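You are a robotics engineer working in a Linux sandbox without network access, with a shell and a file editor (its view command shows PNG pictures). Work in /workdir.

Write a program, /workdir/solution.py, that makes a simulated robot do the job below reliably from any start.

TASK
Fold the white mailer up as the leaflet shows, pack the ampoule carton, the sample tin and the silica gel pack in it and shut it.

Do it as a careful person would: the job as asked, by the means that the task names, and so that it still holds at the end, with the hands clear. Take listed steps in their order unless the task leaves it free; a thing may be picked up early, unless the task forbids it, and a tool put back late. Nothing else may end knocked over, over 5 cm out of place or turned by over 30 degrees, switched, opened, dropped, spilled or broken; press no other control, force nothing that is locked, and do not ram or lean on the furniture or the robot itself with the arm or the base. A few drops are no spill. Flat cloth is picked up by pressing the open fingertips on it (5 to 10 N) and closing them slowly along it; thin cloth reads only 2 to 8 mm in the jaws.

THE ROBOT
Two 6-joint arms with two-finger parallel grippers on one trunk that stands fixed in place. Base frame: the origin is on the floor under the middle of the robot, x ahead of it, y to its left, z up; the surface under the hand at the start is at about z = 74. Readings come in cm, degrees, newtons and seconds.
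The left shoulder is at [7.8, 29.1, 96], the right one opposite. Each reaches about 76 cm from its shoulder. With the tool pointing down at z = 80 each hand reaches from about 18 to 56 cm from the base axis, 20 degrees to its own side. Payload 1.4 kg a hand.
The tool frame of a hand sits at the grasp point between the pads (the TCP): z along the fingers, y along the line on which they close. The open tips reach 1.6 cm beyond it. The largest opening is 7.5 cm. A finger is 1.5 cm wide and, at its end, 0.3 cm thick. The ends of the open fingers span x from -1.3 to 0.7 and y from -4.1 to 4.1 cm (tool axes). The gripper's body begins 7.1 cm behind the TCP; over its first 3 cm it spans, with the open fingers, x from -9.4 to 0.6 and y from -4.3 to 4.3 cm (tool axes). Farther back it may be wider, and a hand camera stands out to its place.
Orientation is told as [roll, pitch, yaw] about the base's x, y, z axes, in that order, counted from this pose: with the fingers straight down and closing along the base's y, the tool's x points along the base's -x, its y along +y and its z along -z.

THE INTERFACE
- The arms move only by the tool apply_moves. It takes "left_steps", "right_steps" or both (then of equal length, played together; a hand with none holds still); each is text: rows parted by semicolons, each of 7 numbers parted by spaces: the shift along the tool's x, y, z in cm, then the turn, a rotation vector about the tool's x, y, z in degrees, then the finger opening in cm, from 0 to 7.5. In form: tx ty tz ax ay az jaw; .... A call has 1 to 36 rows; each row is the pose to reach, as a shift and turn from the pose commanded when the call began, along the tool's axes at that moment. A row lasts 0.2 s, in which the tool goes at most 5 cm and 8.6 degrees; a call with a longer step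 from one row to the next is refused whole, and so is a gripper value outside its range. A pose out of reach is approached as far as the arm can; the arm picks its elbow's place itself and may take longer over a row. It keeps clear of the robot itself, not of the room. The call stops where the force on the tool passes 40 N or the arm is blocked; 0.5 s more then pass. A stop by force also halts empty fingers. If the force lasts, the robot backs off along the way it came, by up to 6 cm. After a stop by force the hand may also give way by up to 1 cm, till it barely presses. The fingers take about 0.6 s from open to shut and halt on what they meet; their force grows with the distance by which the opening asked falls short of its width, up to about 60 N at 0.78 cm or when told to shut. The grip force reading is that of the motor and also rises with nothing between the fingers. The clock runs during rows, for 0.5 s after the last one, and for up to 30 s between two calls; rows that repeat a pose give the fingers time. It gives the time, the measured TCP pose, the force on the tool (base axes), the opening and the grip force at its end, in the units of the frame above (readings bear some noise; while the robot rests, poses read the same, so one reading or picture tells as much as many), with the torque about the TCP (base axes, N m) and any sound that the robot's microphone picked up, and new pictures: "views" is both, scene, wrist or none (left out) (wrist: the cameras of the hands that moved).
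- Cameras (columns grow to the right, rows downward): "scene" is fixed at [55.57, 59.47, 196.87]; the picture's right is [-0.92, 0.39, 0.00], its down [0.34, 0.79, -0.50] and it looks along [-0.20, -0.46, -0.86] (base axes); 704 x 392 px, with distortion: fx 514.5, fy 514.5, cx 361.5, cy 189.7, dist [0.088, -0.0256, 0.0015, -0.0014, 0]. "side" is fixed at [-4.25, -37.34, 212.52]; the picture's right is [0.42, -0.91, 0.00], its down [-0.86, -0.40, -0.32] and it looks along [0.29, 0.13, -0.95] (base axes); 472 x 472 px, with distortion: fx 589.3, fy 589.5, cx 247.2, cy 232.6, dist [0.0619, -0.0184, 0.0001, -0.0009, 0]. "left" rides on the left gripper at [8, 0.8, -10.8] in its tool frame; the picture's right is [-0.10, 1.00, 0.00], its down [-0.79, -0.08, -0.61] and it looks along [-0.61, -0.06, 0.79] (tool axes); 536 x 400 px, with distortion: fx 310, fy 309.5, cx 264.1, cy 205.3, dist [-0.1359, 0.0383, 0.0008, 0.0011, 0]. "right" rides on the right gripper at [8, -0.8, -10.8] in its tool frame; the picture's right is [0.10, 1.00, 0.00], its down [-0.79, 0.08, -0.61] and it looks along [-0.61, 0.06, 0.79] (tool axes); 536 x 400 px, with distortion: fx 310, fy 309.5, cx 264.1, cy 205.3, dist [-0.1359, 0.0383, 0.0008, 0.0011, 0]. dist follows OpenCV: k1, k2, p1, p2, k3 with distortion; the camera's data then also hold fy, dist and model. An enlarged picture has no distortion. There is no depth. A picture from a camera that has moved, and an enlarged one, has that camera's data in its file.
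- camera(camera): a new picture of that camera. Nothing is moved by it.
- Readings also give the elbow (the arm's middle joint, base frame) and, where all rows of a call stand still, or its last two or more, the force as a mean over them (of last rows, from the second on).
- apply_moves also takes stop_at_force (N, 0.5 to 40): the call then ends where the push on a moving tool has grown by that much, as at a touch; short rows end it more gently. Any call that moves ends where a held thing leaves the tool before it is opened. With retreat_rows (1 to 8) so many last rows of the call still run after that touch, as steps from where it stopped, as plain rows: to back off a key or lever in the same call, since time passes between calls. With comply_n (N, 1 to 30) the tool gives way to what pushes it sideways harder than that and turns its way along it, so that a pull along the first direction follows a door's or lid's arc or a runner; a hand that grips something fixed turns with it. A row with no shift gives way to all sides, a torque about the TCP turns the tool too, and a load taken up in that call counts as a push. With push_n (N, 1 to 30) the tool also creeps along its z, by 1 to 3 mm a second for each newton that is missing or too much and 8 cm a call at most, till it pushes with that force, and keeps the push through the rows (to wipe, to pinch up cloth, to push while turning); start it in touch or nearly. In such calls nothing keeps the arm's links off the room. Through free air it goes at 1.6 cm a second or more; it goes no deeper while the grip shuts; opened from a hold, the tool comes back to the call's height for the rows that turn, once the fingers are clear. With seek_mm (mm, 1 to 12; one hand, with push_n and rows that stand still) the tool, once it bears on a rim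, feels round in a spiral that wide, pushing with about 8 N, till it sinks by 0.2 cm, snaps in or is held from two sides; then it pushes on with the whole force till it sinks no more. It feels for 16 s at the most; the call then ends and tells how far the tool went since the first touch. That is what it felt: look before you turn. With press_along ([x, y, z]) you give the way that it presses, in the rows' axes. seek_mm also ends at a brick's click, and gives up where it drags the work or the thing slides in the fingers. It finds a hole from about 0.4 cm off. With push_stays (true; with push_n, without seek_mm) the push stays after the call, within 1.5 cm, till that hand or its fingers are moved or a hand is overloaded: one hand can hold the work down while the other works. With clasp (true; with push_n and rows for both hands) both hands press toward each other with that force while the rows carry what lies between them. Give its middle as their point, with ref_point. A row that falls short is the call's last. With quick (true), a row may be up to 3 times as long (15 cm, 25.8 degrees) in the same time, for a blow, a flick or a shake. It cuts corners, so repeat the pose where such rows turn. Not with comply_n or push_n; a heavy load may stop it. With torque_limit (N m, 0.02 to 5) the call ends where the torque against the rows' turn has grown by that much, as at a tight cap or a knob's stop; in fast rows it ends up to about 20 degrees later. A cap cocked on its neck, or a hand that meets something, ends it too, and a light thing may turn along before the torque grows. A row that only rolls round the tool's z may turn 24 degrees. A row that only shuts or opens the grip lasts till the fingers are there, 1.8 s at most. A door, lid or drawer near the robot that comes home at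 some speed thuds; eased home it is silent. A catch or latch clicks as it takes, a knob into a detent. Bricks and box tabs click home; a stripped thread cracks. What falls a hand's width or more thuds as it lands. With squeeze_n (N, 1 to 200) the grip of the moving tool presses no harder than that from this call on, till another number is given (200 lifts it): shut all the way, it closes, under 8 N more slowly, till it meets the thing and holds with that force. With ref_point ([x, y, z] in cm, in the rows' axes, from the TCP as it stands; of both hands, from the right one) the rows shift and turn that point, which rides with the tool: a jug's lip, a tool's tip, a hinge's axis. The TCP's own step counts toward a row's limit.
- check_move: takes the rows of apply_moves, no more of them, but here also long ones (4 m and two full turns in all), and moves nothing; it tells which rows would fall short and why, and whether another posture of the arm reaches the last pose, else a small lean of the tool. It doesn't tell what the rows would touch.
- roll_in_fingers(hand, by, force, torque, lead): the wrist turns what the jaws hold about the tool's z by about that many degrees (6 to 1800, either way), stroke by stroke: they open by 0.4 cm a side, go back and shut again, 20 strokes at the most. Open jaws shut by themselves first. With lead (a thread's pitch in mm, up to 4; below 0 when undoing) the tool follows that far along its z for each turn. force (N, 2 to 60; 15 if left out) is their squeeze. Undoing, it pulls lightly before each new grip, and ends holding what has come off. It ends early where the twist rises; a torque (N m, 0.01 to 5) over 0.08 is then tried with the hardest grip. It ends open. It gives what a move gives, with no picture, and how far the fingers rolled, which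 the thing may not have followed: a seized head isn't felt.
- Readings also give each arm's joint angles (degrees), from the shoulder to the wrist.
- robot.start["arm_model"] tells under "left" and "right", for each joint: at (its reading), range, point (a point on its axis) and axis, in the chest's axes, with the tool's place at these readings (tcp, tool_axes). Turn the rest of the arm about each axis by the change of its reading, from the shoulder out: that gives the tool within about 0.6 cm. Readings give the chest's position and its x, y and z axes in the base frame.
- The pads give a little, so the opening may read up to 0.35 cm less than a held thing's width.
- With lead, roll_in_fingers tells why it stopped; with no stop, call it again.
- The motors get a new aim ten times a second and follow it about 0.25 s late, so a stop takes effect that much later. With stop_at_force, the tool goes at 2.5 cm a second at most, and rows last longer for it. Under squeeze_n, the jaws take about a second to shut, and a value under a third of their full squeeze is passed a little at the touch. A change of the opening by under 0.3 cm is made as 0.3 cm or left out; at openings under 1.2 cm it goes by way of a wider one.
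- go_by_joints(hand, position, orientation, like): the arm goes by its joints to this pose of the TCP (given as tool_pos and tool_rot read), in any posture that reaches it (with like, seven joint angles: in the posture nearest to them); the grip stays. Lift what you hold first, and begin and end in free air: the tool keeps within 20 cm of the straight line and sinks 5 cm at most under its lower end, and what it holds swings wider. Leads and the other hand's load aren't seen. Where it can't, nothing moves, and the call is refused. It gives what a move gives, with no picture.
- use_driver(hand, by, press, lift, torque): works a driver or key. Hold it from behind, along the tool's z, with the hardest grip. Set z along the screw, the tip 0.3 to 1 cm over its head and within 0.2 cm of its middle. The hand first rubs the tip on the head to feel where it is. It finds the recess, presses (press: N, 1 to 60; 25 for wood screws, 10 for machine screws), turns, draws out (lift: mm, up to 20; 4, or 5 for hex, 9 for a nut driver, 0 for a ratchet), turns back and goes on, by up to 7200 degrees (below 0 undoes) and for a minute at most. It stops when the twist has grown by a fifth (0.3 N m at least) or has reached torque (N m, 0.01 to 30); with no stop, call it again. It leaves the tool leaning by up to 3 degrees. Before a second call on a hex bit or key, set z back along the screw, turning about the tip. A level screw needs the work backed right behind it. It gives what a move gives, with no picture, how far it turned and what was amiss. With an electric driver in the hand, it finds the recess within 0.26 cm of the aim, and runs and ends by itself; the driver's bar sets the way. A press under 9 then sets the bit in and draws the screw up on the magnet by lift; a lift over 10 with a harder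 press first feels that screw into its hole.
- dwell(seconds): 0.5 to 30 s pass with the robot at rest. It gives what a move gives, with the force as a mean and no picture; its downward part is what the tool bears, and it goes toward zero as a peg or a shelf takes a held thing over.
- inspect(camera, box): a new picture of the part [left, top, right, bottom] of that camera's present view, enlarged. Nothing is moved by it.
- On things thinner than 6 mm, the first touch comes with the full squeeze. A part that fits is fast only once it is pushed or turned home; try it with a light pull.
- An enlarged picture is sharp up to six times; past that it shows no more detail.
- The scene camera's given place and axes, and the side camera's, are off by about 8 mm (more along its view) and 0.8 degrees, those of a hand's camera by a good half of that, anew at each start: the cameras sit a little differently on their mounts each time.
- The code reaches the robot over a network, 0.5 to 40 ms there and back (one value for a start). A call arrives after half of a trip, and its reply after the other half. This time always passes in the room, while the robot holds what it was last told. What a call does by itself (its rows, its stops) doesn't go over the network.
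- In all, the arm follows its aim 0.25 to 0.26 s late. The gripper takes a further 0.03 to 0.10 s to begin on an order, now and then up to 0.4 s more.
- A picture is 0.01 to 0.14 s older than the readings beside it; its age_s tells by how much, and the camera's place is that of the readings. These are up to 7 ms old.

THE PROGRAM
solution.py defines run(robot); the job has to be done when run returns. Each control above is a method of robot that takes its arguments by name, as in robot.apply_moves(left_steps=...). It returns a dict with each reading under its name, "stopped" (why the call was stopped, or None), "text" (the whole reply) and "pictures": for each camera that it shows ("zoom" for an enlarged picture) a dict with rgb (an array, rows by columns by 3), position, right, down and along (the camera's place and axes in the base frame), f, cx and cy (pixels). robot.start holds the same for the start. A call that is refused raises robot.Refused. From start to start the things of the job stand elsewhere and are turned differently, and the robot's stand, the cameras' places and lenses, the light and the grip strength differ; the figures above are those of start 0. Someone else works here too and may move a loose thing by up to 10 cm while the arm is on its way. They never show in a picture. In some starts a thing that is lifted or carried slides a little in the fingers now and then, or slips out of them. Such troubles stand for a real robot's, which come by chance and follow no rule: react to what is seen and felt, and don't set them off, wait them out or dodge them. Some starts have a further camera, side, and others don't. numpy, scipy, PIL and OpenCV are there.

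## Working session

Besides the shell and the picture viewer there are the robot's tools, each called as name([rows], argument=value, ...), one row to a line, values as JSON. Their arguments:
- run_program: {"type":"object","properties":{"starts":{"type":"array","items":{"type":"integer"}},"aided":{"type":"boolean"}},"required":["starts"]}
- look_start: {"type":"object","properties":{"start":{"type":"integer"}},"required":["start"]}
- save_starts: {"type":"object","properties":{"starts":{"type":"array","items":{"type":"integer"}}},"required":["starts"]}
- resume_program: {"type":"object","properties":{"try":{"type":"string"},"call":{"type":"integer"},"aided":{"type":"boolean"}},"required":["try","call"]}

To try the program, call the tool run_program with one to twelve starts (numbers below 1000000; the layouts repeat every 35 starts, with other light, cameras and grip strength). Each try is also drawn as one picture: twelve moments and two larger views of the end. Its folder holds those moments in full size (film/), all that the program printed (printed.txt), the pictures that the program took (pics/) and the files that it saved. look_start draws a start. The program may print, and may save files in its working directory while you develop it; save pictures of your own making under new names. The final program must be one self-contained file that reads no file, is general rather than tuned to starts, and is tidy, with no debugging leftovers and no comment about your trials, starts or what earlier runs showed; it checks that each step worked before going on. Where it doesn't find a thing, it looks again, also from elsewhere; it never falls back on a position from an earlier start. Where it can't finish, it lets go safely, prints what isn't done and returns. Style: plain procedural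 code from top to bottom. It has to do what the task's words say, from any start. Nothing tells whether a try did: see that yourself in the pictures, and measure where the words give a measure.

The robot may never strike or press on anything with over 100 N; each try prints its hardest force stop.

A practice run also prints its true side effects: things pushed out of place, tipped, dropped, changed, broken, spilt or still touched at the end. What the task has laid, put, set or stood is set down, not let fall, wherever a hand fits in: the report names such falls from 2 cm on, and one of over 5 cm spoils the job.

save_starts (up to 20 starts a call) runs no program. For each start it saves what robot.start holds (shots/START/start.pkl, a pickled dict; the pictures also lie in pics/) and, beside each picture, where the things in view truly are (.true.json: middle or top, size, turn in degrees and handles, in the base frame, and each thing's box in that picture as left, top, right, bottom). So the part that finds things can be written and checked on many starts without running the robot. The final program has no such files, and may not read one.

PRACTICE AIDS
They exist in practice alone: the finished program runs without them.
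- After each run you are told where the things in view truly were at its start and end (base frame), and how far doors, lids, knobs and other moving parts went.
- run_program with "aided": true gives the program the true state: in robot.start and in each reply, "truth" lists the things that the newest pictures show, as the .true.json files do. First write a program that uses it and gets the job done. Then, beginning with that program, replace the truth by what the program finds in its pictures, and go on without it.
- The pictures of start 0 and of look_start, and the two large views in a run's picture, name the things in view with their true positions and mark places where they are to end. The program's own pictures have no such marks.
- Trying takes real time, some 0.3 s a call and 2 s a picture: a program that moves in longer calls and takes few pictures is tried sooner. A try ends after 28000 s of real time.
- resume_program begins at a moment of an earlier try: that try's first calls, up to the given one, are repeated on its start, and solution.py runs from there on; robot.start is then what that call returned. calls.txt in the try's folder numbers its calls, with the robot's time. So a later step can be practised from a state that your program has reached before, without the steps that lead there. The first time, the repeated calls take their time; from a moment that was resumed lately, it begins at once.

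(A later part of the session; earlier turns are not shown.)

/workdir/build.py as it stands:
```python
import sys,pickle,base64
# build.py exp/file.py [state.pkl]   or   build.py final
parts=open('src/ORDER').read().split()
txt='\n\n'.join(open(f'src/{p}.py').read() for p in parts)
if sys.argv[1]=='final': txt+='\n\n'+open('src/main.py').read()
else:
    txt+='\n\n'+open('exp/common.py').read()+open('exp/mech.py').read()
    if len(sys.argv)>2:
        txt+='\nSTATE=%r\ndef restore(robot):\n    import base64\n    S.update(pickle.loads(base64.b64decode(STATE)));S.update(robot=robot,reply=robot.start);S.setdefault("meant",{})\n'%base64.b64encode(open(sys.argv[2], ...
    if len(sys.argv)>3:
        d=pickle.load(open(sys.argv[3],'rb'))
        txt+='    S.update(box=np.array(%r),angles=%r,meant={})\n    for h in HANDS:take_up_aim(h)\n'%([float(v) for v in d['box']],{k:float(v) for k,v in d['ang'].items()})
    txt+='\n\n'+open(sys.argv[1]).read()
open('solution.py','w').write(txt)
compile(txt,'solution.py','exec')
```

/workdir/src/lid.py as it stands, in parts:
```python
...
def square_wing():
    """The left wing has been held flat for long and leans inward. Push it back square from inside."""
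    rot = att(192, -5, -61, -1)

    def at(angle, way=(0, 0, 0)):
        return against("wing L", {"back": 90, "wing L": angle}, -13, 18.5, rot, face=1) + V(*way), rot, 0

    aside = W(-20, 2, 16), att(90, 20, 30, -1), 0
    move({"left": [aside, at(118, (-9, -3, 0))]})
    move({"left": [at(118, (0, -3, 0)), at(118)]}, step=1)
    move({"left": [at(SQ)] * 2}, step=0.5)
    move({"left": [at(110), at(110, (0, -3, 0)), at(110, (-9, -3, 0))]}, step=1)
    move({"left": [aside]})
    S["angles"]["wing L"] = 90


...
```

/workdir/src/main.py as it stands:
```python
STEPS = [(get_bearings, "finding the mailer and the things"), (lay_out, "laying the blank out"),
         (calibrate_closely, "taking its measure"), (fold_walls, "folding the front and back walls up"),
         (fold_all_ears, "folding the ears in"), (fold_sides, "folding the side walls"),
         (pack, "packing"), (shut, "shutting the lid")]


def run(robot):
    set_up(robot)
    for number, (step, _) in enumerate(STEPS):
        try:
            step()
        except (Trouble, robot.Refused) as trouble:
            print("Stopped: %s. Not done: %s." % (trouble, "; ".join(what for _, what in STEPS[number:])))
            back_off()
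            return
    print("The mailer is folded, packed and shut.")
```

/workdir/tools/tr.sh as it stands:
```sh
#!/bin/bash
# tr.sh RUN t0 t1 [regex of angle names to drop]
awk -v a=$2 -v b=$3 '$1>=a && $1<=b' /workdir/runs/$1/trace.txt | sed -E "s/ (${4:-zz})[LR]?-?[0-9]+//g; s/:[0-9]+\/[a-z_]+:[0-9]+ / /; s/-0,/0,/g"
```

```bash
cd /workdir && sed -i 's/\[at(SQ)\] \* 2/[at(91.5)] * 2/' src/lid.py && grep -n "91.5" src/lid.py && cat exp/full.py && python3 build.py exp/full.py && tools/tr.sh 128_start1019 785 850 NOMATCH | cut -c1-200
```

```text
127:    move({"left": [at(91.5)] * 2}, step=0.5)
def run(robot):
    set_up(robot);S['verbose']=0
    staged([get_bearings,lay_out,calibrate_closely,fold_walls,fold_all_ears,fold_sides,pack,shut])
785 fold_tuck L(-5.4,5.8,11.2|0,0,-0|0.6,48) R(1.0,4.1,16.0|0,1,4|3.7,0) d 0.1,0.1,0.0  B90 beL90 feL90 IL98 WL172 OL90 TL81 WR91 TR81 t124 
788 job L(-5.3,5.9,11.2|0,1,0|0.6,49) R(1.1,3.9,17.0|0,1,1|4.4,0) d 0.1,0.1,-0.3  B90 F90 feL90 IL98 WL172 OL90 TL81 WR91 TR81 t109 
789 set_jaw L(-5.3,5.8,11.1|-1,-1,1|2.0,0) R(1.1,3.9,17.1|0,0,0|4.4,1) d 0.1,0.6,-2.2  B90 F90 feL90 IL98 WL152 OL90 TL81 WR91 TR81 t107 
791 leave_wing L(-8.9,5.0,11.5|1,0,0|5.6,0) R(1.0,3.8,17.1|0,1,1|4.4,0) d 0.1,0.5,-1.5  B90 feL90 IL98 WL104 OL90 TL81 IR98 WR91 TR81 t106 
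792 shift L(-15.8,5.0,14.7|1,1,-0|5.6,0) R(1.0,3.8,17.1|-1,2,2|4.4,0) d 0.1,0.5,-1.5  B90 feL90 IL98 WL104 OL90 TL81 IR98 WR91 TR81 t106 
799 square_wing L(-13.6,-0.7,12.7|1,0,1|0.0,39) R(1.0,3.8,17.1|0,1,2|4.4,0) d 0.1,0.5,-1.5  B90 feL90 IL98 WL104 OL90 TL81 IR98 WR91 TR81 t106 
802 square_wing L(-4.9,2.3,12.7|-1,-1,2|0.0,39) R(1.0,3.8,17.1|-1,0,1|4.4,0) d 0.1,0.5,-1.5  B90 F90 feL90 IL98 WL104 OL90 TL81 WR91 TR81 t106 
805 square_wing L(-8.9,1.0,12.7|1,1,-1|0.0,39) R(1.0,3.8,17.1|0,0,2|4.4,1) d 0.1,0.5,-1.5  B90 F90 feL90 IL98 WL73 OL90 TL81 WR91 TR81 t105 
808 square_wing L(-14.4,-1.2,12.6|2,0,-1|0.0,39) R(1.0,3.8,17.2|1,0,0|4.4,1) d 0.1,0.5,-1.5  B90 feL90 IL98 WL84 OL90 TL81 IR98 WR91 TR81 t105 
813 square_wing L(-20.1,2.1,16.0|0,0,0|0.0,39) R(1.0,3.8,17.2|-1,0,1|4.4,1) d 0.1,0.5,-1.5  B90 F90 WL84 OL90 TL81 IR98 WR91 OR90 TR81 t105 
814 job L(-20.1,2.1,16.0|0,-1,1|0.0,40) R(1.0,3.9,16.2|1,0,3|3.7,0) d 0.1,0.5,-1.5  B90 F90 WL84 TL81 l5 feR90 IR98 WR91 OR90 TR81 t118 
816 swing L(-20.0,6.0,12.0|0,-1,-0|0.0,39) R(1.0,3.9,16.2|0,-1,3|3.7,0) d 0.1,0.5,-1.5  B90 IL98 WL84 OL90 TL81 l5 IR98 WR91 OR90 TR81 t119 
818 swing L(-13.1,8.8,5.5|1,-2,1|0.0,39) R(1.0,3.9,16.2|1,-1,3|3.7,1) d 0.1,0.5,-1.5  B90 feL90 IL98 WL84 OL90 TL81 l5 IR98 WR91 TR81 t119 
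821 job L(-3.1,7.8,3.2|0,2,-2|0.0,39) R(0.9,3.5,16.1|0,0,4|3.7,0) d 0.1,0.1,0.2  B90 F90 IL98 WL84 OL90 TL81 l6 IR98 WR91 TR81 t119 
822 job L(-3.1,6.9,3.2|1,3,-1|0.0,39) R(0.9,3.5,16.1|1,-1,4|3.7,0) d 0.1,0.1,0.2  B90 F90 IL98 WL84 OL90 TL81 l6 IR98 WR91 TR81 t119 
828 job L(-3.1,6.4,3.4|1,2,-1|0.0,39) R(0.7,-4.0,9.2|-1,1,1|3.2,3) d -0.0,-1.0,0.2  B91 F90 IL98 WL89 OL90 TL81 l64 IR98 WR91 TR81 t129 
830 job L(-3.1,6.4,3.4|0,3,0|0.0,39) R(0.2,-4.8,9.2|2,-1,1|6.0,1) d -0.1,-0.9,0.2  B91 F90 IL98 WL89 OL90 TL81 l60 IR98 WR91 TR81 t105 
832 job L(-3.1,6.4,3.4|-1,1,-1|0.0,39) R(0.3,-6.0,5.2|1,-1,6|6.0,2) d -0.1,-1.1,0.2  B91 F89 IL98 WL89 OL90 TL81 l91 IR98 WR91 TR81 t88 
834 job L(-3.1,6.4,3.4|0,1,-0|0.0,39) R(0.1,-5.4,8.7|-1,1,-2|6.0,0) d -0.1,-1.1,0.2  B91 F89 IL98 WL89 OL90 TL81 l91 IR98 WR91 TR81 t88 
835 shift L(-3.1,6.4,3.4|0,1,-1|0.0,39) R(0.1,-5.4,15.7|1,0,-1|6.0,0) d -0.1,-1.1,0.2  B91 F89 IL98 WL89 OL90 TL81 l91 IR98 WR91 TR81 t88 
837 shift L(-12.9,8.6,6.7|0,-4,1|0.0,39) R(0.1,-5.4,15.7|0,0,-1|6.0,0) d -0.1,-1.1,0.2  B91 F89 IL98 WL89 OL90 TL81 l91 IR98 WR91 TR81 t88 
839 swing L(-21.9,1.9,12.9|-1,1,-1|0.0,39) R(0.1,-5.4,15.7|0,0,-1|6.0,0) d -0.1,-1.1,0.2  F89 IL98 WL89 OL90 TL81 l91 IR98 WR91 OR90 TR81 t88 
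841 swing L(-21.9,1.9,12.9|-1,1,-0|0.0,39) R(18.0,-4.0,16.2|0,2,0|7.5,0) d -0.1,-1.1,0.2  F89 IL98 WL89 OL90 TL81 l91 IR98 WR91 OR90 TR81 t88 
844 swing L(-18.0,-3.9,16.0|0,1,1|7.5,0) R(18.0,-4.0,16.1|-1,2,0|7.5,0) d -0.1,-1.1,0.2  F89 IL98 WL89 OL90 TL81 l91 IR98 WR91 OR90 TR81 t88 
```

run_program(starts=[1020,1021,1022,1023,1024,1025], aided=true)

```text
start 1020: the program ran to its end; ended at 849 s after 564 calls; force stops 0; side effects: none; picture: runs/129_start1020/film.png
truly, at the start (base frame, cm): white mailer middle [35.9, -1.4, 74.1], turned -77.0 degrees; ampoule carton middle [27.2, 26.9, 74.8], turned 8.0 degrees; white mailer inside top [36.3, -1.3, 74.3], turned -77.0 degrees; sample tin middle [35.2, 38.1, 74.8], turned -43.0 degrees; silica gel pack middle [27.6, -31.3, 74.8], turned 17.0 degrees; white mailer left inner wall middle [31.5, 17.9, 74.1], turned to 0.0 degrees (shut 90.0, open 0.0); white mailer left wall top middle [32.3, 14.4, 74.1], turned to 0.0 degrees (shut 90.0, open 0.0); white mailer left outer wall middle [33.1, 10.9, 74.1], turned to -0.0 degrees (shut 90.0, open 0.0); white mailer left back ear middle [42.1, 12.0, 74.1], turned to 0.0 degrees (shut 90.0, open 0.0); white mailer front wall middle [27.0, -3.4, 74.1], turned to 0.0 degrees (shut 90.0, open 0.0); white mailer right front ear middle [29.7, -14.7, 74.1], turned to -0.0 degrees (shut 90.0, open 0.0); white mailer left front ear middle [24.5, 8.0, 74.1], turned to -0.0 degrees (shut 90.0, open 0.0); white mailer left lid wing middle [51.3, 13.0, 74.1], turned to 0.0 degrees (shut 90.0, open 0.0); white mailer right outer wall middle [38.7, -13.6, 74.1], turned to -0.0 degrees (shut 90.0, open 0.0); white mailer right wall top middle [39.5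, -17.1, 74.1], turned to 0.0 degrees (shut 90.0, open 0.0); white mailer back wall middle [44.8, 0.7, 74.1], turned to -0.0 degrees (shut 90.0, open 0.0)
truly, at the end (base frame, cm): white mailer middle [33.6, -0.5, 74.1], turned -93.0 degrees; ampoule carton middle [33.6, -1.8, 75.1], turned -1.0 degrees; white mailer inside top [34.0, -0.5, 74.3], turned -93.0 degrees; sample tin middle [33.7, 2.9, 75.1], turned -155.0 degrees; silica gel pack middle [33.3, -6.1, 75.1], turned 177.0 degrees; white mailer left wall top middle [34.1, 8.5, 80.7], turned to 81.6 degrees (shut 90.0, open 0.0); white mailer right wall top middle [33.1, -9.5, 80.7], turned to 81.9 degrees (shut 90.0, open 0.0); white mailer left outer wall middle [34.2, 8.8, 77.4], turned to 89.6 degrees (shut 90.0, open 0.0); white mailer left front ear middle [30.8, 8.7, 77.3], turned to 89.5 degrees (shut 90.0, open 0.0); white mailer right outer wall middle [33.1, -9.8, 77.4], turned to 89.6 degrees (shut 90.0, open 0.0); white mailer left lid wing middle [34.2, 7.7, 78.0], turned to 90.7 degrees (shut 90.0, open 0.0); white mailer left inner wall middle [34.1, 8.1, 77.6], turned to 97.7 degrees (shut 90.0, open 0.0); white mailer right lid wing middle [33.2, -8.7, 78.0], turned to 90.8 degrees (shut 90.0, open 0.0); white mailer right inner wall middle [33.1, -9.1, 77.5], turned to 97.4 degrees (shut 90.0, open 0.0); white mailer left back ear middle [37.3, 8.3, 77.2], turned to 89.5 degrees (shut 90.0, open 0.0); white mailer right back ear middle [36.3, -9.7, 77.2], turned to 89.5 degrees (shut 90.0, open 0.0)
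truly, parts that move: white mailer left inner wall turns from 90 (shut) to 0 (open) degrees: 0 at the start, -0.1 to 109.6 on the way, 97.7 at the end; white mailer left wall top turns from 90 (shut) to 0 (open) degrees: 0 at the start, -0.1 to 99 on the way, 81.6 at the end; white mailer left outer wall turns from 90 (shut) to 0 (open) degrees: -0 at the start, -0 to 90.4 on the way, 89.6 at the end; white mailer left back ear turns from 90 (shut) to 0 (open) degrees: 0 at the start, -76.6 to 151.1 on the way, 89.5 at the end; white mailer front wall turns from 90 (shut) to 0 (open) degrees: 0 at the start, 0 to 160.8 on the way, 89.2 at the end; white mailer right front ear turns from 90 (shut) to 0 (open) degrees: -0 at the start, -76.2 to 154.5 on the way, 89.5 at the end; white mailer left front ear turns from 90 (shut) to 0 (open) degrees: -0 at the start, -76.2 to 155.8 on the way, 89.5 at the end; white mailer left lid wing turns from 90 (shut) to 0 (open) degrees: 0 at the start, 0 to 172 on the way, 90.7 at the end
DONE locked 10 t 847.4

start 1021: the program ran to its end; ended at 921 s after 615 calls; force stops 0; side effects: none; picture: runs/129_start1021/film.png
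truly, at the start (base frame, cm): white mailer middle [33.2, 6.2, 74.1], turned -159.0 degrees; ampoule carton middle [25.1, 27.0, 74.8], turned -23.0 degrees; white mailer inside top [33.3, 5.8, 74.3], turned -159.0 degrees; sample tin middle [52.0, 25.6, 74.8], turned -148.0 degrees; silica gel pack middle [26.7, -29.8, 74.8], turned -104.0 degrees; white mailer right back ear middle [25.6, -6.4, 74.1], turned to 0.0 degrees (shut 90.0, open 0.0); white mailer right outer wall middle [21.4, 1.6, 74.1], turned to -0.0 degrees (shut 90.0, open 0.0); white mailer right lid wing middle [29.9, -14.6, 74.1], turned to 0.0 degrees (shut 90.0, open 0.0); white mailer back wall middle [36.5, -2.4, 74.1], turned to -0.0 degrees (shut 90.0, open 0.0); white mailer right wall top middle [18.1, 0.3, 74.1], turned to -0.0 degrees (shut 90.0, open 0.0); white mailer right inner wall middle [14.8, -1.0, 74.1], turned to -0.0 degrees (shut 90.0, open 0.0); white mailer front wall middle [29.9, 14.7, 74.1], turned to 0.0 degrees (shut 90.0, open 0.0); white mailer lid middle [39.7, -10.8, 74.1], turned to -0.0 degrees (shut 90.0, open 0.0); white mailer right front ear middle [19.1, 10.4, 74.1], turned to -0.0 degrees (shut 90.0, open 0.0); white mailer left front ear middle [40.7, 18.8, 74.1], turned to -0.0 degrees (shut 90.0, open 0.0); white mailer tuck flap middle [42.9, -18.8, 74.1], turned to -0.0 degrees (shut 90.0, open 0.0)
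truly, at the end (base frame, cm): white mailer middle [33.2, 2.6, 74.1], turned -92.0 degrees; ampoule carton middle [33.2, 1.6, 75.1], turned -2.0 degrees; silica gel pack middle [33.1, -2.8, 75.1], turned -2.0 degrees; white mailer left wall top middle [33.5, 11.6, 80.7], turned to 81.1 degrees (shut 90.0, open 0.0); white mailer right wall top middle [32.8, -6.4, 80.7], turned to 82.0 degrees (shut 90.0, open 0.0); white mailer left outer wall middle [33.5, 11.9, 77.4], turned to 89.6 degrees (shut 90.0, open 0.0); white mailer left front ear middle [30.2, 11.7, 77.3], turned to 89.5 degrees (shut 90.0, open 0.0); white mailer left lid wing middle [33.5, 10.8, 78.0], turned to 89.2 degrees (shut 90.0, open 0.0); white mailer left inner wall middle [33.5, 11.2, 77.6], turned to 98.2 degrees (shut 90.0, open 0.0); white mailer right outer wall middle [32.8, -6.8, 77.4], turned to 89.6 degrees (shut 90.0, open 0.0); white mailer right front ear middle [29.5, -6.3, 77.3], turned to 89.5 degrees (shut 90.0, open 0.0); white mailer right lid wing middle [32.9, -5.6, 78.0], turned to 90.7 degrees (shut 90.0, open 0.0); white mailer right inner wall middle [32.8, -6.0, 77.5], turned to 97.3 degrees (shut 90.0, open 0.0); white mailer left back ear middle [36.7, 11.5, 77.2], turned to 89.5 degrees (shut 90.0, open 0.0); white mailer right back ear middle [36.0, -6.5, 77.2], turned to 89.5 degrees (shut 90.0, open 0.0); white mailer lid middle [33.2, 2.6, 80.4], turned to 91.1 degrees (shut 90.0, open 0.0)
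truly, parts that move: white mailer right back ear turns from 90 (shut) to 0 (open) degrees: 0 at the start, -78.9 to 147.6 on the way, 89.5 at the end; white mailer right outer wall turns from 90 (shut) to 0 (open) degrees: -0 at the start, -0 to 90.4 on the way, 89.6 at the end; white mailer right lid wing turns from 90 (shut) to 0 (open) degrees: 0 at the start, 0 to 172 on the way, 90.7 at the end; white mailer back wall turns from 90 (shut) to 0 (open) degrees: -0 at the start, -0.5 to 161.8 on the way, 91.2 at the end; white mailer right wall top turns from 90 (shut) to 0 (open) degrees: -0 at the start, -0.1 to 99.1 on the way, 82 at the end; white mailer right inner wall turns from 90 (shut) to 0 (open) degrees: -0 at the start, -0 to 106 on the way, 97.3 at the end; white mailer front wall turns from 90 (shut) to 0 (open) degrees: 0 at the start, 0 to 161 on the way, 89.2 at the end; white mailer lid turns from 90 (shut) to 0 (open) degrees: -0 at the start, -73.2 to 91.1 on the way, 91.1 at the end
DONE locked 10 t 920.0

start 1022: the program ran to its end; ended at 786 s after 538 calls; force stops 2, the hardest at 43 N; side effects: none; picture: runs/129_start1022/film.png
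truly, at the start (base frame, cm): white mailer middle [30.2, 10.3, 74.1], turned -104.0 degrees; ampoule carton middle [54.9, 26.9, 74.8], turned 107.0 degrees; white mailer inside top [30.6, 10.2, 74.3], turned -104.0 degrees; sample tin middle [40.1, 41.4, 74.8], turned 130.0 degrees; silica gel pack middle [33.8, -24.9, 74.8], turned 64.0 degrees; white mailer right outer wall middle [27.1, -1.9, 74.1], turned to -0.0 degrees (shut 90.0, open 0.0); white mailer right wall top middle [26.2, -5.4, 74.1], turned to 0.0 degrees (shut 90.0, open 0.0); white mailer right inner wall middle [25.3, -8.8, 74.1], turned to 0.0 degrees (shut 90.0, open 0.0); white mailer right front ear middle [18.6, 1.3, 74.1], turned to -0.0 degrees (shut 90.0, open 0.0); white mailer right back ear middle [36.1, -3.2, 74.1], turned to 0.0 degrees (shut 90.0, open 0.0); white mailer front wall middle [21.4, 12.6, 74.1], turned to 0.0 degrees (shut 90.0, open 0.0); white mailer back wall middle [39.1, 8.0, 74.1], turned to -0.0 degrees (shut 90.0, open 0.0); white mailer right lid wing middle [45.2, -4.5, 74.1], turned to 0.0 degrees (shut 90.0, open 0.0); white mailer lid middle [47.8, 5.8, 74.1], turned to -0.0 degrees (shut 90.0, open 0.0); white mailer left outer wall middle [33.4, 22.5, 74.1], turned to -0.0 degrees (shut 90.0, open 0.0); white mailer left front ear middle [24.4, 23.8, 74.1], turned to -0.0 degrees (shut 90.0, open 0.0)
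truly, at the end (base frame, cm): white mailer middle [38.2, 7.2, 74.1], turned -91.0 degrees; ampoule carton middle [31.3, 37.6, 74.8], turned 179.0 degrees; white mailer inside top [38.6, 7.2, 74.3], turned -91.0 degrees; sample tin middle [40.1, 41.4, 74.8], turned 130.0 degrees; silica gel pack middle [33.8, -24.9, 74.8], turned 64.0 degrees; white mailer right wall top middle [38.1, -1.8, 80.7], turned to 81.1 degrees (shut 90.0, open 0.0); white mailer left wall top middle [38.3, 16.2, 80.7], turned to 82.7 degrees (shut 90.0, open 0.0); white mailer left lid wing middle [47.0, 17.4, 85.9], turned to 28.1 degrees (shut 90.0, open 0.0); white mailer right front ear middle [34.8, -1.8, 77.3], turned to 89.5 degrees (shut 90.0, open 0.0); white mailer left front ear middle [35.0, 16.2, 77.3], turned to 89.5 degrees (shut 90.0, open 0.0); white mailer right lid wing middle [47.6, -3.5, 85.2], turned to 0.9 degrees (shut 90.0, open 0.0); white mailer right outer wall middle [38.1, -2.2, 77.4], turned to 89.6 degrees (shut 90.0, open 0.0); white mailer left outer wall middle [38.3, 16.5, 77.4], turned to 89.6 degrees (shut 90.0, open 0.0); white mailer right inner wall middle [38.1, -1.5, 77.6], turned to 98.2 degrees (shut 90.0, open 0.0); white mailer left inner wall middle [38.3, 15.8, 77.5], turned to 96.6 degrees (shut 90.0, open 0.0); white mailer right back ear middle [41.4, -1.9, 77.3], turned to 89.5 degrees (shut 90.0, open 0.0)
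truly, parts that move: white mailer right outer wall turns from 90 (shut) to 0 (open) degrees: -0 at the start, -0 to 90.4 on the way, 89.6 at the end; white mailer right wall top turns from 90 (shut) to 0 (open) degrees: 0 at the start, -0.2 to 99.2 on the way, 81.1 at the end; white mailer right inner wall turns from 90 (shut) to 0 (open) degrees: 0 at the start, 0 to 108.8 on the way, 98.2 at the end; white mailer right front ear turns from 90 (shut) to 0 (open) degrees: -0 at the start, -76.5 to 155.2 on the way, 89.5 at the end; white mailer right back ear turns from 90 (shut) to 0 (open) degrees: 0 at the start, -78.8 to 148.2 on the way, 89.5 at the end; white mailer front wall turns from 90 (shut) to 0 (open) degrees: 0 at the start, 0 to 160.9 on the way, 89.2 at the end; white mailer back wall turns from 90 (shut) to 0 (open) degrees: -0 at the start, -0.5 to 161.9 on the way, 89.5 at the end; white mailer right lid wing turns from 90 (shut) to 0 (open) degrees: 0 at the start, 0 to 2.9 on the way, 0.9 at the end
folding the left side: stopped in row 5 (left hand): the force on the tool passed its limit at 42 N (the readings are from after the stop); the commanded pose is now the measured one
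43 raise_side/fold_side t654 [ 38.1   6.5 -93. ] 182/456 OL89 IL5(true 98) TL6(true 81) FAILED
folding the left side: the mailer is not where it was and cannot be made out
47 raise_side/fold_side t692 [ 37.3   6.5 -93. ] 168/454 OL89 IL5(true 98) TL6(true 81) FAILED
folding the left side: the mailer is not where it was and cannot be made out
53 raise_side/fold_side t744 [ 37.9   7.6 -90.7] 184/435 OL17 feL83(true 90) IL5(true 98) OL17(true 90) TL6(true 81) 
54 raise_side/fold_side t753 [ 38.    7.4 -90.2] 257/461  TL6(true 81) IL5(true 98) 
folding the left side: stopped in row 5 (left hand): the force on the tool passed its limit at 43 N (the readings are from after the stop); the commanded pose is now the measured one
[('fold_sides', 2216), ('until', 2190)] folding the left side did not succeed

start 1023: the program ran to its end; ended at 952 s after 630 calls; force stops 0; side effects: none; picture: runs/129_start1023/film.png
truly, at the start (base frame, cm): white mailer middle [42.6, -8.8, 74.1], turned -71.0 degrees; ampoule carton middle [59.3, 24.4, 74.8], turned 74.0 degrees; white mailer inside top [43.0, -8.7, 74.3], turned -71.0 degrees; sample tin middle [45.1, 20.1, 74.8], turned -27.0 degrees; silica gel pack middle [44.2, -42.7, 74.8], turned 162.0 degrees; white mailer right front ear middle [37.8, -22.7, 74.1], turned to -0.0 degrees (shut 90.0, open 0.0); white mailer front wall middle [34.0, -11.7, 74.1], turned to 0.0 degrees (shut 90.0, open 0.0); white mailer right outer wall middle [46.7, -20.7, 74.1], turned to -0.0 degrees (shut 90.0, open 0.0); white mailer right wall top middle [47.8, -24.1, 74.1], turned to 0.0 degrees (shut 90.0, open 0.0); white mailer right inner wall middle [49.0, -27.4, 74.1], turned to 0.0 degrees (shut 90.0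, open 0.0); white mailer left inner wall middle [36.2, 9.9, 74.1], turned to 0.0 degrees (shut 90.0, open 0.0); white mailer left wall top middle [37.4, 6.5, 74.1], turned to 0.0 degrees (shut 90.0, open 0.0); white mailer right back ear middle [54.9, -16.9, 74.1], turned to 0.0 degrees (shut 90.0, open 0.0); white mailer left outer wall middle [38.5, 3.1, 74.1], turned to -0.0 degrees (shut 90.0, open 0.0); white mailer back wall middle [51.3, -5.8, 74.1], turned to -0.0 degrees (shut 90.0, open 0.0); white mailer left front ear middle [30.3, -0.7, 74.1], turned to -0.0 degrees (shut 90.0, open 0.0)
truly, at the end (base frame, cm): white mailer middle [37.0, -0.7, 74.1], turned -93.0 degrees; white mailer inside top [37.4, -0.8, 74.3], turned -93.0 degrees; silica gel pack middle [37.0, -5.9, 75.1], turned 178.0 degrees; white mailer left wall top middle [37.4, 8.3, 80.7], turned to 82.5 degrees (shut 90.0, open 0.0); white mailer right wall top middle [36.5, -9.7, 80.7], turned to 81.9 degrees (shut 90.0, open 0.0); white mailer left outer wall middle [37.5, 8.6, 77.4], turned to 89.6 degrees (shut 90.0, open 0.0); white mailer left front ear middle [34.1, 8.4, 77.3], turned to 89.5 degrees (shut 90.0, open 0.0); white mailer left lid wing middle [37.5, 7.5, 78.0], turned to 89.8 degrees (shut 90.0, open 0.0); white mailer left inner wall middle [37.4, 7.9, 77.5], turned to 96.8 degrees (shut 90.0, open 0.0); white mailer right outer wall middle [36.5, -10.1, 77.4], turned to 89.6 degrees (shut 90.0, open 0.0); white mailer right front ear middle [33.2, -9.6, 77.3], turned to 89.5 degrees (shut 90.0, open 0.0); white mailer right lid wing middle [36.6, -8.9, 78.0], turned to 91.7 degrees (shut 90.0, open 0.0); white mailer right inner wall middle [36.5, -9.4, 77.5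], turned to 97.4 degrees (shut 90.0, open 0.0); white mailer left back ear middle [40.6, 8.1, 77.2], turned to 89.5 degrees (shut 90.0, open 0.0); white mailer right back ear middle [39.7, -9.9, 77.2], turned to 89.5 degrees (shut 90.0, open 0.0); white mailer lid middle [37.0, -0.7, 80.4], turned to 91.1 degrees (shut 90.0, open 0.0)
truly, parts that move: white mailer right front ear turns from 90 (shut) to 0 (open) degrees: -0 at the start, -76.9 to 155.8 on the way, 89.5 at the end; white mailer front wall turns from 90 (shut) to 0 (open) degrees: 0 at the start, 0 to 161 on the way, 89.2 at the end; white mailer right outer wall turns from 90 (shut) to 0 (open) degrees: -0 at the start, -0 to 90.7 on the way, 89.6 at the end; white mailer right wall top turns from 90 (shut) to 0 (open) degrees: 0 at the start, 0 to 99.2 on the way, 81.9 at the end; white mailer right inner wall turns from 90 (shut) to 0 (open) degrees: 0 at the start, 0 to 106 on the way, 97.4 at the end; white mailer left inner wall turns from 90 (shut) to 0 (open) degrees: 0 at the start, 0 to 109.3 on the way, 96.8 at the end; white mailer left wall top turns from 90 (shut) to 0 (open) degrees: 0 at the start, -0.3 to 99.3 on the way, 82.5 at the end; white mailer right back ear turns from 90 (shut) to 0 (open) degrees: 0 at the start, -78.8 to 149.2 on the way, 89.5 at the end
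DONE locked 10 t 950.9

start 1024: the program ran to its end; ended at 871 s after 579 calls; force stops 0; side effects: none; picture: runs/129_start1024/film.png
truly, at the start (base frame, cm): white mailer middle [36.5, 11.2, 74.1], turned -101.0 degrees; ampoule carton middle [66.8, 21.1, 74.8], turned -53.0 degrees; white mailer inside top [36.9, 11.2, 74.3], turned -101.0 degrees; sample tin middle [44.6, 40.7, 74.8], turned -179.0 degrees; silica gel pack middle [34.1, -19.3, 74.8], turned 119.0 degrees; white mailer left front ear middle [30.0, 24.4, 74.1], turned to -0.0 degrees (shut 90.0, open 0.0); white mailer right front ear middle [25.4, 1.6, 74.1], turned to -0.0 degrees (shut 90.0, open 0.0); white mailer right wall top middle [33.4, -4.6, 74.1], turned to 0.0 degrees (shut 90.0, open 0.0); white mailer right outer wall middle [34.1, -1.1, 74.1], turned to -0.0 degrees (shut 90.0, open 0.0); white mailer left outer wall middle [39.0, 23.6, 74.1], turned to -0.0 degrees (shut 90.0, open 0.0); white mailer right inner wall middle [32.7, -8.1, 74.1], turned to 0.0 degrees (shut 90.0, open 0.0); white mailer left wall top middle [39.7, 27.1, 74.1], turned to 0.0 degrees (shut 90.0, open 0.0); white mailer left inner wall middle [40.4, 30.6, 74.1], turned to 0.0 degrees (shut 90.0, open 0.0); white mailer front wall middle [27.6, 13.0, 74.1], turned to 0.0 degrees (shut 90.0, open 0.0); white mailer right back ear middle [43.1, -1.9, 74.1], turned to 0.0 degrees (shut 90.0, open 0.0); white mailer left back ear middle [47.7, 20.9, 74.1], turned to 0.0 degrees (shut 90.0, open 0.0)
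truly, at the end (base frame, cm): white mailer middle [35.0, 3.4, 74.1], turned -93.0 degrees; ampoule carton middle [35.2, 2.5, 75.1], turned -3.0 degrees; white mailer left wall top middle [35.5, 12.4, 80.7], turned to 81.6 degrees (shut 90.0, open 0.0); white mailer right wall top middle [34.5, -5.6, 80.7], turned to 82.5 degrees (shut 90.0, open 0.0); white mailer left outer wall middle [35.6, 12.8, 77.4], turned to 89.6 degrees (shut 90.0, open 0.0); white mailer left front ear middle [32.2, 12.6, 77.3], turned to 89.5 degrees (shut 90.0, open 0.0); white mailer right outer wall middle [34.5, -5.9, 77.4], turned to 89.6 degrees (shut 90.0, open 0.0); white mailer right front ear middle [31.2, -5.4, 77.3], turned to 89.5 degrees (shut 90.0, open 0.0); white mailer left lid wing middle [35.6, 11.6, 78.0], turned to 90.2 degrees (shut 90.0, open 0.0); white mailer left inner wall middle [35.5, 12.1, 77.6], turned to 97.7 degrees (shut 90.0, open 0.0); white mailer right lid wing middle [34.7, -4.7, 78.0], turned to 91.2 degrees (shut 90.0, open 0.0); white mailer right inner wall middle [34.6, -5.2, 77.5], turned to 96.8 degrees (shut 90.0, open 0.0); white mailer left back ear middle [38.7, 12.3, 77.2], turned to 89.5 degrees (shut 90.0, open 0.0); white mailer lid middle [35.1, 3.4, 80.4], turned to 91.1 degrees (shut 90.0, open 0.0); white mailer front wall middle [29.1, 3.8, 77.4], turned to 89.2 degrees (shut 90.0, open 0.0); white mailer tuck flap middle [29.4, 3.7, 77.3], turned to 88.5 degrees (shut 90.0, open 0.0)
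truly, parts that move: white mailer left front ear turns from 90 (shut) to 0 (open) degrees: -0 at the start, -76.1 to 152.2 on the way, 89.5 at the end; white mailer right front ear turns from 90 (shut) to 0 (open) degrees: -0 at the start, -76.1 to 155.5 on the way, 89.5 at the end; white mailer right wall top turns from 90 (shut) to 0 (open) degrees: 0 at the start, -0.1 to 98.5 on the way, 82.5 at the end; white mailer right outer wall turns from 90 (shut) to 0 (open) degrees: -0 at the start, -0 to 91.4 on the way, 89.6 at the end; white mailer left outer wall turns from 90 (shut) to 0 (open) degrees: -0 at the start, -0 to 90.4 on the way, 89.6 at the end; white mailer right inner wall turns from 90 (shut) to 0 (open) degrees: 0 at the start, 0 to 109.3 on the way, 96.8 at the end; white mailer left wall top turns from 90 (shut) to 0 (open) degrees: 0 at the start, 0 to 99 on the way, 81.6 at the end; white mailer left inner wall turns from 90 (shut) to 0 (open) degrees: 0 at the start, -0.1 to 107.5 on the way, 97.7 at the end
DONE locked 10 t 869.4

start 1025: the program ran to its end; ended at 998 s after 671 calls; force stops 0; side effects: none; picture: runs/129_start1025/film.png
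truly, at the start (base frame, cm): white mailer middle [46.7, -12.4, 74.1], turned 138.0 degrees; ampoule carton middle [44.2, 25.3, 74.8], turned -15.0 degrees; white mailer inside top [46.5, -12.7, 74.3], turned 138.0 degrees; sample tin middle [53.2, 15.8, 74.8], turned -66.0 degrees; silica gel pack middle [50.9, -43.1, 74.8], turned 45.0 degrees; white mailer lid middle [34.6, -25.9, 74.1], turned to -0.0 degrees (shut 90.0, open 0.0); white mailer right lid wing middle [26.7, -18.8, 74.1], turned to 0.0 degrees (shut 90.0, open 0.0); white mailer back wall middle [40.6, -19.2, 74.1], turned to -0.0 degrees (shut 90.0, open 0.0); white mailer right back ear middle [32.1, -11.3, 74.1], turned to 0.0 degrees (shut 90.0, open 0.0); white mailer tuck flap middle [28.9, -32.3, 74.1], turned to -0.0 degrees (shut 90.0, open 0.0); white mailer left lid wing middle [42.5, -33.0, 74.1], turned to 0.0 degrees (shut 90.0, open 0.0); white mailer right inner wall middle [32.1, 0.8, 74.1], turned to 0.0 degrees (shut 90.0, open 0.0); white mailer left back ear middle [49.4, -26.9, 74.1], turned to 0.0 degrees (shut 90.0, open 0.0); white mailer right outer wall middle [37.4, -4.0, 74.1], turned to -0.0 degrees (shut 90.0, open 0.0); white mailer right wall top middle [34.7, -1.6, 74.1], turned to -0.0 degrees (shut 90.0, open 0.0); white mailer right front ear middle [44.1, 2.1, 74.1], turned to -0.0 degrees (shut 90.0, open 0.0)
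truly, at the end (base frame, cm): white mailer middle [35.4, 0.3, 74.1], turned -94.0 degrees; ampoule carton middle [35.3, -0.6, 75.1], turned -3.0 degrees; white mailer inside top [35.8, 0.3, 74.3], turned -94.0 degrees; sample tin middle [35.3, 4.0, 75.1], turned -147.0 degrees; silica gel pack middle [35.0, -4.8, 75.1], turned 177.0 degrees; white mailer left wall top middle [36.0, 9.3, 80.7], turned to 80.8 degrees (shut 90.0, open 0.0); white mailer right wall top middle [34.8, -8.7, 80.7], turned to 81.3 degrees (shut 90.0, open 0.0); white mailer left front ear middle [32.6, 9.5, 77.3], turned to 89.5 degrees (shut 90.0, open 0.0); white mailer left outer wall middle [36.0, 9.6, 77.4], turned to 89.6 degrees (shut 90.0, open 0.0); white mailer right outer wall middle [34.8, -9.0, 77.4], turned to 89.6 degrees (shut 90.0, open 0.0); white mailer left lid wing middle [36.0, 8.4, 78.0], turned to 91.1 degrees (shut 90.0, open 0.0); white mailer right front ear middle [31.5, -8.5, 77.3], turned to 89.5 degrees (shut 90.0, open 0.0); white mailer left inner wall middle [35.9, 8.9, 77.6], turned to 98.5 degrees (shut 90.0, open 0.0); white mailer right lid wing middle [35.0, -7.8, 78.0], turned to 91.2 degrees (shut 90.0, open 0.0); white mailer right inner wall middle [34.9, -8.3, 77.6], turned to 98.0 degrees (shut 90.0, open 0.0); white mailer right back ear middle [38.0, -8.9, 77.2], turned to 89.5 degrees (shut 90.0, open 0.0)
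truly, parts that move: white mailer lid turns from 90 (shut) to 0 (open) degrees: -0 at the start, -71.4 to 91.2 on the way, 91 at the end; white mailer right lid wing turns from 90 (shut) to 0 (open) degrees: 0 at the start, 0 to 172 on the way, 91.2 at the end; white mailer back wall turns from 90 (shut) to 0 (open) degrees: -0 at the start, -0.5 to 161.7 on the way, 91.2 at the end; white mailer right back ear turns from 90 (shut) to 0 (open) degrees: 0 at the start, -78.8 to 148.1 on the way, 89.5 at the end; white mailer tuck flap turns from 90 (shut) to 0 (open) degrees: -0 at the start, -1 to 133.3 on the way, 88.6 at the end; white mailer left lid wing turns from 90 (shut) to 0 (open) degrees: 0 at the start, 0 to 172 on the way, 91.1 at the end; white mailer right inner wall turns from 90 (shut) to 0 (open) degrees: 0 at the start, 0 to 103.6 on the way, 98 at the end; white mailer left back ear turns from 90 (shut) to 0 (open) degrees: 0 at the start, -76.5 to 151.9 on the way, 89.5 at the end
DONE locked 10 t 996.6
```

```bash
cd /workdir && cat > NOTES.tmp <<'EOF'
Run 129 aided 1020-1025 with square_wing(91.5): wings 89-91; 5/6 (1022: 42N force stop while seating the left side that was already locked; survey did not see the rolled side).
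EOF
rm NOTES.tmp; cat src/fold.py | sed -n 190,345p; grep -n "raise_side\|TROUBLE\|FAILED" runs/129_start1022/detail.txt | cut -c1-260
```

```text
    """Folding the ears leans the front and back walls outward; push them upright again."""
    pin_base(-1)

    def front(angle, newtons=0):
        rot = att(176, 20, -15)
        return against("front", {"front": angle}, 5, -10.5, rot), rot, 0, newtons * normal("front", {"front": angle})

    def back(angle, newtons=0):
        rot = att(0, -45, 5)
        return contact("back", {"back": angle}, 8, 9.3, rot), rot, 0, newtons * normal("back", {"back": angle})

    p, rot = front(58)[:2]
    swing("right", p + 7 * Z, rot, 0)
    move({"right": [front(58), front(68)]})
    move({"right": [front(85, 2), front(97, 5), front(97, 5), front(85, 1), front(72)]}, step=0.4)
    move({"right": [(p + 7 * Z, rot, 0)]})
    p, rot = back(55)[:2]
    swing("right", W(22, 0, 10), att(60, 0, 20), 0)
    swing("right", p + V(12, 0, 5), rot, 0)
    move({"right": [(p + V(6, 0, 0), rot, 0), back(55), back(68)]}, step=1.2)
    move({"right": [back(85, 3), back(97, 7), back(97, 7), back(85, 1), back(70)]}, step=0.4)
    move({"right": [(p + V(6, 0, 0), rot, 0), (p + V(12, 0, 5), rot, 0)]})
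    swing("right", W(22, 0, 12), att(70, 5, 20), 0)
    let_up("left", 9)


def front_grip(side, angle, jaw=0, up=0):
    """The pose in which a hand has the front wall between its fingers while the wall stands at this angle."""
    return W(*on_panel("front", {"front": angle}, 2.5 * side, -9.4 - up)), turn(V(1, 0, 0), 90 - angle) @ att(180, 33, 0, side), jaw


def tilt_front(side, start, end):
    """Turn the front wall, which the hand of this side grips, from one angle to another."""
    hand = hand_on(side)
    p, rot, jaw, push = meant_pose(hand)
    p = p + front_grip(side, end)[0] - front_grip(side, start)[0]
    move({hand: [(p, turn(V(1, 0, 0), start - end) @ rot, jaw, push)]}, step=0.3)
    S["angles"]["front"] = end


def pinch(hand, pose):
    """Come down astride a wall and shut the jaws on it. pose(jaw, up) gives the hand's pose."""
    swing(hand, *pose(3.5, 7.5))
    confirm_place()
    move({hand: [pose(3.5, 6), pose(3.5, 0)]}, step=1.2)
    move({hand: [pose(0, 0)] * 3})
    if not 0.1 < S["reply"][hand + "_width"] < 0.7:
        raise Trouble("the %s hand did not get hold of the card" % hand)


def raise_side(side, first):
    """Lift the tray a little by its front wall, slide a finger under the side flap and stand the outer wall up."""
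    hand, holder, wall = hand_on(side), hand_on(-side), named("wall", side)
    bring(38.5, -90, 1.3)
    front = S["angles"]["front"]
    pinch(holder, lambda jaw, up: front_grip(-side, front, jaw, up))
    survey()
    attitude = keyed([0, 45, 90], [(90, 8, 52), (90, 14, 50), (90, 22, 42)], side)
    p, rot, jaw, _ = meant_pose(holder)

    def low(x, y, z):
        return W(x * side, y, z), attitude(0), 0

    def at(angle):
        p = contact(named("inner", side), {wall: angle, named("top", side): 8}, 17.3 * side, -2, attitude(angle))
        return p, attitude(angle), 0, 4 * normal(wall, {wall: angle})

    swing(hand, *low(26, -3, 7))
    move({hand: [low(25.5, -3, 2), low(24.5, -3, 1)], holder: [(p, rot, jaw), (p + 2.5 * Z, rot, jaw)]}, step=1)
    move({hand: [low(22, -3, 1), low(21.8, -3, 2)]}, step=0.7)
    move({hand: [low(21.6, -3, 2.6)], holder: [(p, rot, jaw, -5 * Z)]}, step=0.4)
    leaning = 78 if first else 84.5  # lifts the front ear's lower edge, on which the rising wall would wedge
    tilt_front(-side, front, leaning)
    press(holder, 16)
    S["angles"].update({named("top", side): 6, named("inner", side): 5})
    survey({wall: (-5, 7, 20)})
    if on_panel(named("inner", side), S["angles"], 22.9 * side, 0)[2] < 1.2:
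        raise Trouble("the finger did not get under the side flap")
    move({hand: [low(20.8, -2.5, 4.3), low(19.5, -2.5, 5.6), low(17.5, -2.5, 5.6)]}, step=0.7)
    move({hand: [at(angle) for angle in (33, 45, 60, 75, 90)]}, step=0.5)
    S["angles"].update({wall: 90, named("front ear", side): 90, named("back ear", side): 90, named("top", side): 6})
    survey()
    tilt_front(-side, leaning, 88)


def stand_back_wall(side):
    """Take the free back ear of this side between the fingers and pull the back wall upright by it."""
    hand, name = hand_on(side), named("back ear", side)
    wall, ear = S["angles"]["back"], S["angles"][name]

    def at(angle, ear_angle, jaw, up=0, newtons=0):
        rot = turn(V(1, 0, 0), angle - 90) @ att(90, 25, 0, side)
        p = W(*on_panel(name, {"back": angle, name: ear_angle}, 12.6 * side, 9.6))
        return p - up * rot[:, 2], rot, jaw, -newtons * Z

    swing(hand, *at(wall, ear, 3.5, 8)[:3])
    move({hand: [at(wall, ear, 3.5)]}, step=1.2)
    move({hand: [at(wall, ear + 6, 0)] * 3})
    move({hand: [at(84, ear + 6, 0, 0, 1)] * 2 + [at(88.5, ear + 6, 0, 0, 2.5)] * 2}, step=0.3)
    unpinch(hand)


def seat_side(side, heights, clicks):
    """Squeeze the double wall and drag it down, once from each height, until more than these clicks have been heard."""
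    hand, rot = hand_on(side), att(90, 30, 0, side)
    for x, z in heights:
        move({hand: [(W(x * side, -0.7, z), rot, 2.5)]}, step=0.5)
        set_jaw(hand, 0.8)
        move({hand: [(W(8.95 * side, -0.7, max(1.1, z - 1.1)), rot, 0.8, -10 * Z)] * 2}, step=0.3)
        set_jaw(hand, 2.5)
        if S["clicks"] > clicks:
            break
    set_jaw(hand, 3)
    move({hand: [(W(8.95 * side, -0.7, 9), rot, 3)]}, step=1.5)
    if S["clicks"] > clicks:
        S["locked"].update({named(panel, side): angle for panel, angle in
                            (("wall", 89.6), ("top", 82), ("inner", 97.3), ("front ear", 89.5), ("back ear", 89.5))})


def seat_again(side):
    """Come down astride a double wall that stands but has not clicked, and seat it."""
    rot = att(90, 30, 0, side)
    swing(hand_on(side), W(8.95 * side, -0.7, 11), rot, 3.5)
    confirm_place()
    move({hand_on(side): [(W(8.95 * side, -0.7, z), rot, 3.5) for z in (9, 4)]}, step=1)
    seat_side(side, [(8.95, 2.6)] * 4, S["clicks"])


def fold_side(side):
    """Stand a side wall up, roll its inner wall over the ears and seat it."""
    hand, holder = hand_on(side), hand_on(-side)
    wall, top, inner = (named(panel, side) for panel in ("wall", "top", "inner"))
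    first, clicks = S["angles"][named("wall", -side)] < 70, S["clicks"]
    raise_side(side, first)
    attitude = keyed([0, 45, 90, 130, 180], [(90, 22, 42), (90, 22, 40), (90, 25, 28), (90, 28, 14), (90, 30, 2)], side)

    def at(rolled):
        angles, rot = {wall: 90, top: min(rolled, 80), inner: max(rolled - 80, 0)}, attitude(rolled)
        x = np.interp(rolled, [45, 90, 120, 155], [18.8, 19.3, 19.85, 22]) * side
        span = np.interp(rolled, [40, 75, 180], [11.5, 9.6, 9.45]) - side * on_panel(inner, angles, x, 0, -CARD / 2)[0]
        jaw = max(0, span / abs(rot[:, 1] @ V(1, 0, 0)))
        push = np.interp(rolled, [0, 20, 75, 120], [4, 5, 4, 0]) * normal(inner, angles)
        return contact(inner, angles, x, -0.7, rot, jaw, finger=side), rot, jaw, push

    move({hand: [at(rolled) for rolled in (*np.linspace(12, 75, 7), 84, 93)]}, step=0.6)
    if first:
        unpinch(holder)
        stand_back_wall(-side)
    move({hand: [at(rolled) for rolled in (102, 111, *np.linspace(120, 160, 6))]}, step=0.6)
    if not first:
        unpinch(holder)
    seat_side(side, [(8.6, 1.4)] + [(8.95, 2.6)] * 3, clicks)
    S["angles"].update({"back": 89, "front": 88, top: 81})
50:31 pinch/raise_side t506 [ 38.4   6.9 -93. ] 474/563   [0.05 0.06 0.12] {'F': 90, 'feL': 81, 'beL': 78, 'B': 83, 'feR': 82, 'l': -35, 'WL': 29} 0
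51:32 raise_side/fold_side t510 [ 38.2   6.8 -93. ] 427/522   [0.05 0.06 0.13] {'F': 88, 'feL': 81, 'beL': 78, 'B': 82, 'feR': 82, 'beR': 77} 0
52:33 raise_side/fold_side t523 [ 38.    7.4 -92.2] 353/491 OR8  [0.07 0.06 0.19] {'F': 78, 'IR': 5, 'feL': 81, 'TR': 6, 'OR': 7, 'beL': 78, 'feR': 82, 'B': 81, 'beR': 77} 0
53:34 raise_side/fold_side t531 [ 38.1   7.5 -92.1] 350/449   [0.07 0.06 0.19] {'IR': 3, 'F': 78, 'TR': 8, 'feR': 90, 'feL': 81, 'OR': 90, 'beR': 90, 'beL': 78, 'B': 78} 0
55:36 pinch/raise_side t575 [ 38.3   7.4 -91.9] 469/647   [0.05 0.05 0.15] {'F': 88, 'TR': 81, 'feR': 90, 'IR': 99, 'OR': 90, 'beR': 90, 'B': 88, 'feL': 80, 'l': -36, 'WL': 28} 0
56:37 raise_side/fold_side t578 [ 38.2   7.4 -91.9] 383/535   [0.06 0.06 0.16] {'F': 88, 'feR': 90, 'IR': 99, 'TR': 81, 'OR': 90, 'beR': 90, 'B': 88, 'feL': 80, 'WL': 28, 'beL': 77, 'l': -36} 1
57:38 raise_side/fold_side t591 [ 38.    7.  -92.3] 293/490 OL7  [0.07 0.06 0.21] {'F': 88, 'IL': 5, 'feR': 90, 'IR': 99, 'TR': 81, 'TL': 6, 'OR': 90, 'beR': 90, 'OL': 7, 'B': 88, 'feL': 80} 3
58:39 raise_side/fold_side t599 [ 38.1   6.9 -92.8] 313/445   [0.07 0.06 0.2 ] {'IL': 4, 'TL': 11, 'F': 88, 'feL': 90, 'feR': 90, 'OL': 90, 'IR': 99, 'TR': 81, 'beL': 90, 'OR': 90, 'beR': 90} 3
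59:TROUBLE t 621.5 [('send', 2370), ('move', 326), ('move', 2357), ('seat_side', 1839)] ['stopped in row 5 (left hand): the force on the tool passed its limit at 42 N (the readings are from after the stop); the commanded pose is now the measured one'] {'left':
61:41 pinch/raise_side t638 [ 38.3   6.4 -93.2] 418/594  TL9(true 81)  [0.05 0.05 0.19] {'F': 89, 'TR': 81, 'feR': 90, 'IR': 98, 'OR': 90, 'beR': 90, 'TL': 81, 'B': 89, 'feL': 90, 'IL': 98, 'l': -36} 0
62:42 raise_side/fold_side t642 [ 38.1   6.5 -93. ] 326/486  TL10(true 81)  [0.06 0.06 0.19] {'F': 89, 'feR': 90, 'IR': 98, 'TR': 81, 'OR': 90, 'beR': 90, 'B': 89, 'feL': 90, 'IL': 98, 'TL': 81, 'OL': 90} 1
63:43 raise_side/fold_side t654 [ 38.1   6.5 -93. ] 182/456 OL89 IL5(true 98) TL6(true 81) FAILED [0.08 0.1  0.38] {'F': 89, 'feR': 90, 'IR': 98, 'TR': 81, 'OR': 90, 'beR': 90, 'B': 89, 'feL': 90, 'IL': 98, 'OL': 90, 'TL': 81} 4
65:45 pinch/raise_side t676 [ 37.4   6.3 -93.1] 445/649  TL8(true 81)  [0.05 0.05 0.19] {'F': 89, 'TR': 81, 'feR': 90, 'IR': 98, 'OR': 90, 'beR': 90, 'TL': 81, 'B': 89, 'feL': 90, 'WL': 28, 'l': -37} 0
66:46 raise_side/fold_side t680 [ 37.3   6.5 -93. ] 333/486  TL9(true 81)  [0.06 0.06 0.19] {'F': 89, 'feR': 90, 'IR': 98, 'TR': 81, 'OR': 90, 'beR': 90, 'B': 89, 'feL': 90, 'IL': 98, 'TL': 81, 'OL': 90} 1
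67:47 raise_side/fold_side t692 [ 37.3   6.5 -93. ] 168/454 OL89 IL5(true 98) TL6(true 81) FAILED [0.08 0.11 0.48] {'F': 89, 'feR': 90, 'IR': 98, 'TR': 81, 'OR': 90, 'beR': 90, 'B': 89, 'feL': 90, 'IL': 98, 'OL': 90, 'TL': 81} 4
70:50 bring/raise_side t726 [ 38.3   7.3 -90.4] 522/815  TL9(true 81)  [0.06 0.05 0.15] {'TL': 81, 'TR': 81, 'WL': 28, 'feL': 90, 'OL': 90, 'feR': 90, 'OR': 90, 'IL': 98, 'IR': 98, 'beL': 90} 0
71:51 pinch/raise_side t728 [ 38.3   7.3 -90.5] 432/607  TL9(true 81)  [0.05 0.05 0.2 ] {'F': 89, 'TR': 81, 'feR': 90, 'IR': 98, 'OR': 90, 'beR': 90, 'TL': 81, 'B': 89, 'feL': 90, 'WL': 28, 'IL': 98} 0
72:52 raise_side/fold_side t732 [ 38.2   7.3 -90.3] 337/504  TL9(true 81)  [0.06 0.05 0.18] {'F': 89, 'feR': 90, 'IR': 98, 'TR': 81, 'OR': 90, 'beR': 90, 'B': 89, 'feL': 90, 'IL': 98, 'TL': 81, 'OL': 90} 0
73:53 raise_side/fold_side t744 [ 37.9   7.6 -90.7] 184/435 OL17 feL83(true 90) IL5(true 98) OL17(true 90) TL6(true 81)  [0.08 0.1  0.4 ] {'F': 89, 'feR': 90, 'IR': 98, 'TR': 81, 'OR': 90, 'beR': 90, 'B': 89, 'feL': 90, 'IL': 98, 'OL': 90, 'TL': 81} 4
74:54 raise_side/fold_side t753 [ 38.    7.4 -90.2] 257/461  TL6(true 81) IL5(true 98)  [0.07 0.07 0.26] {'F': 89, 'TL': 81, 'feL': 90, 'feR': 90, 'OL': 90, 'IL': 98, 'IR': 98, 'TR': 81, 'OR': 90, 'beL': 90, 'beR': 90} 4
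75:TROUBLE t 773.6 [('send', 2370), ('move', 326), ('move', 2357), ('seat_side', 1839)] ['stopped in row 5 (left hand): the force on the tool passed its limit at 43 N (the readings are from after the stop); the commanded pose is now the measured one'] {'left':
```

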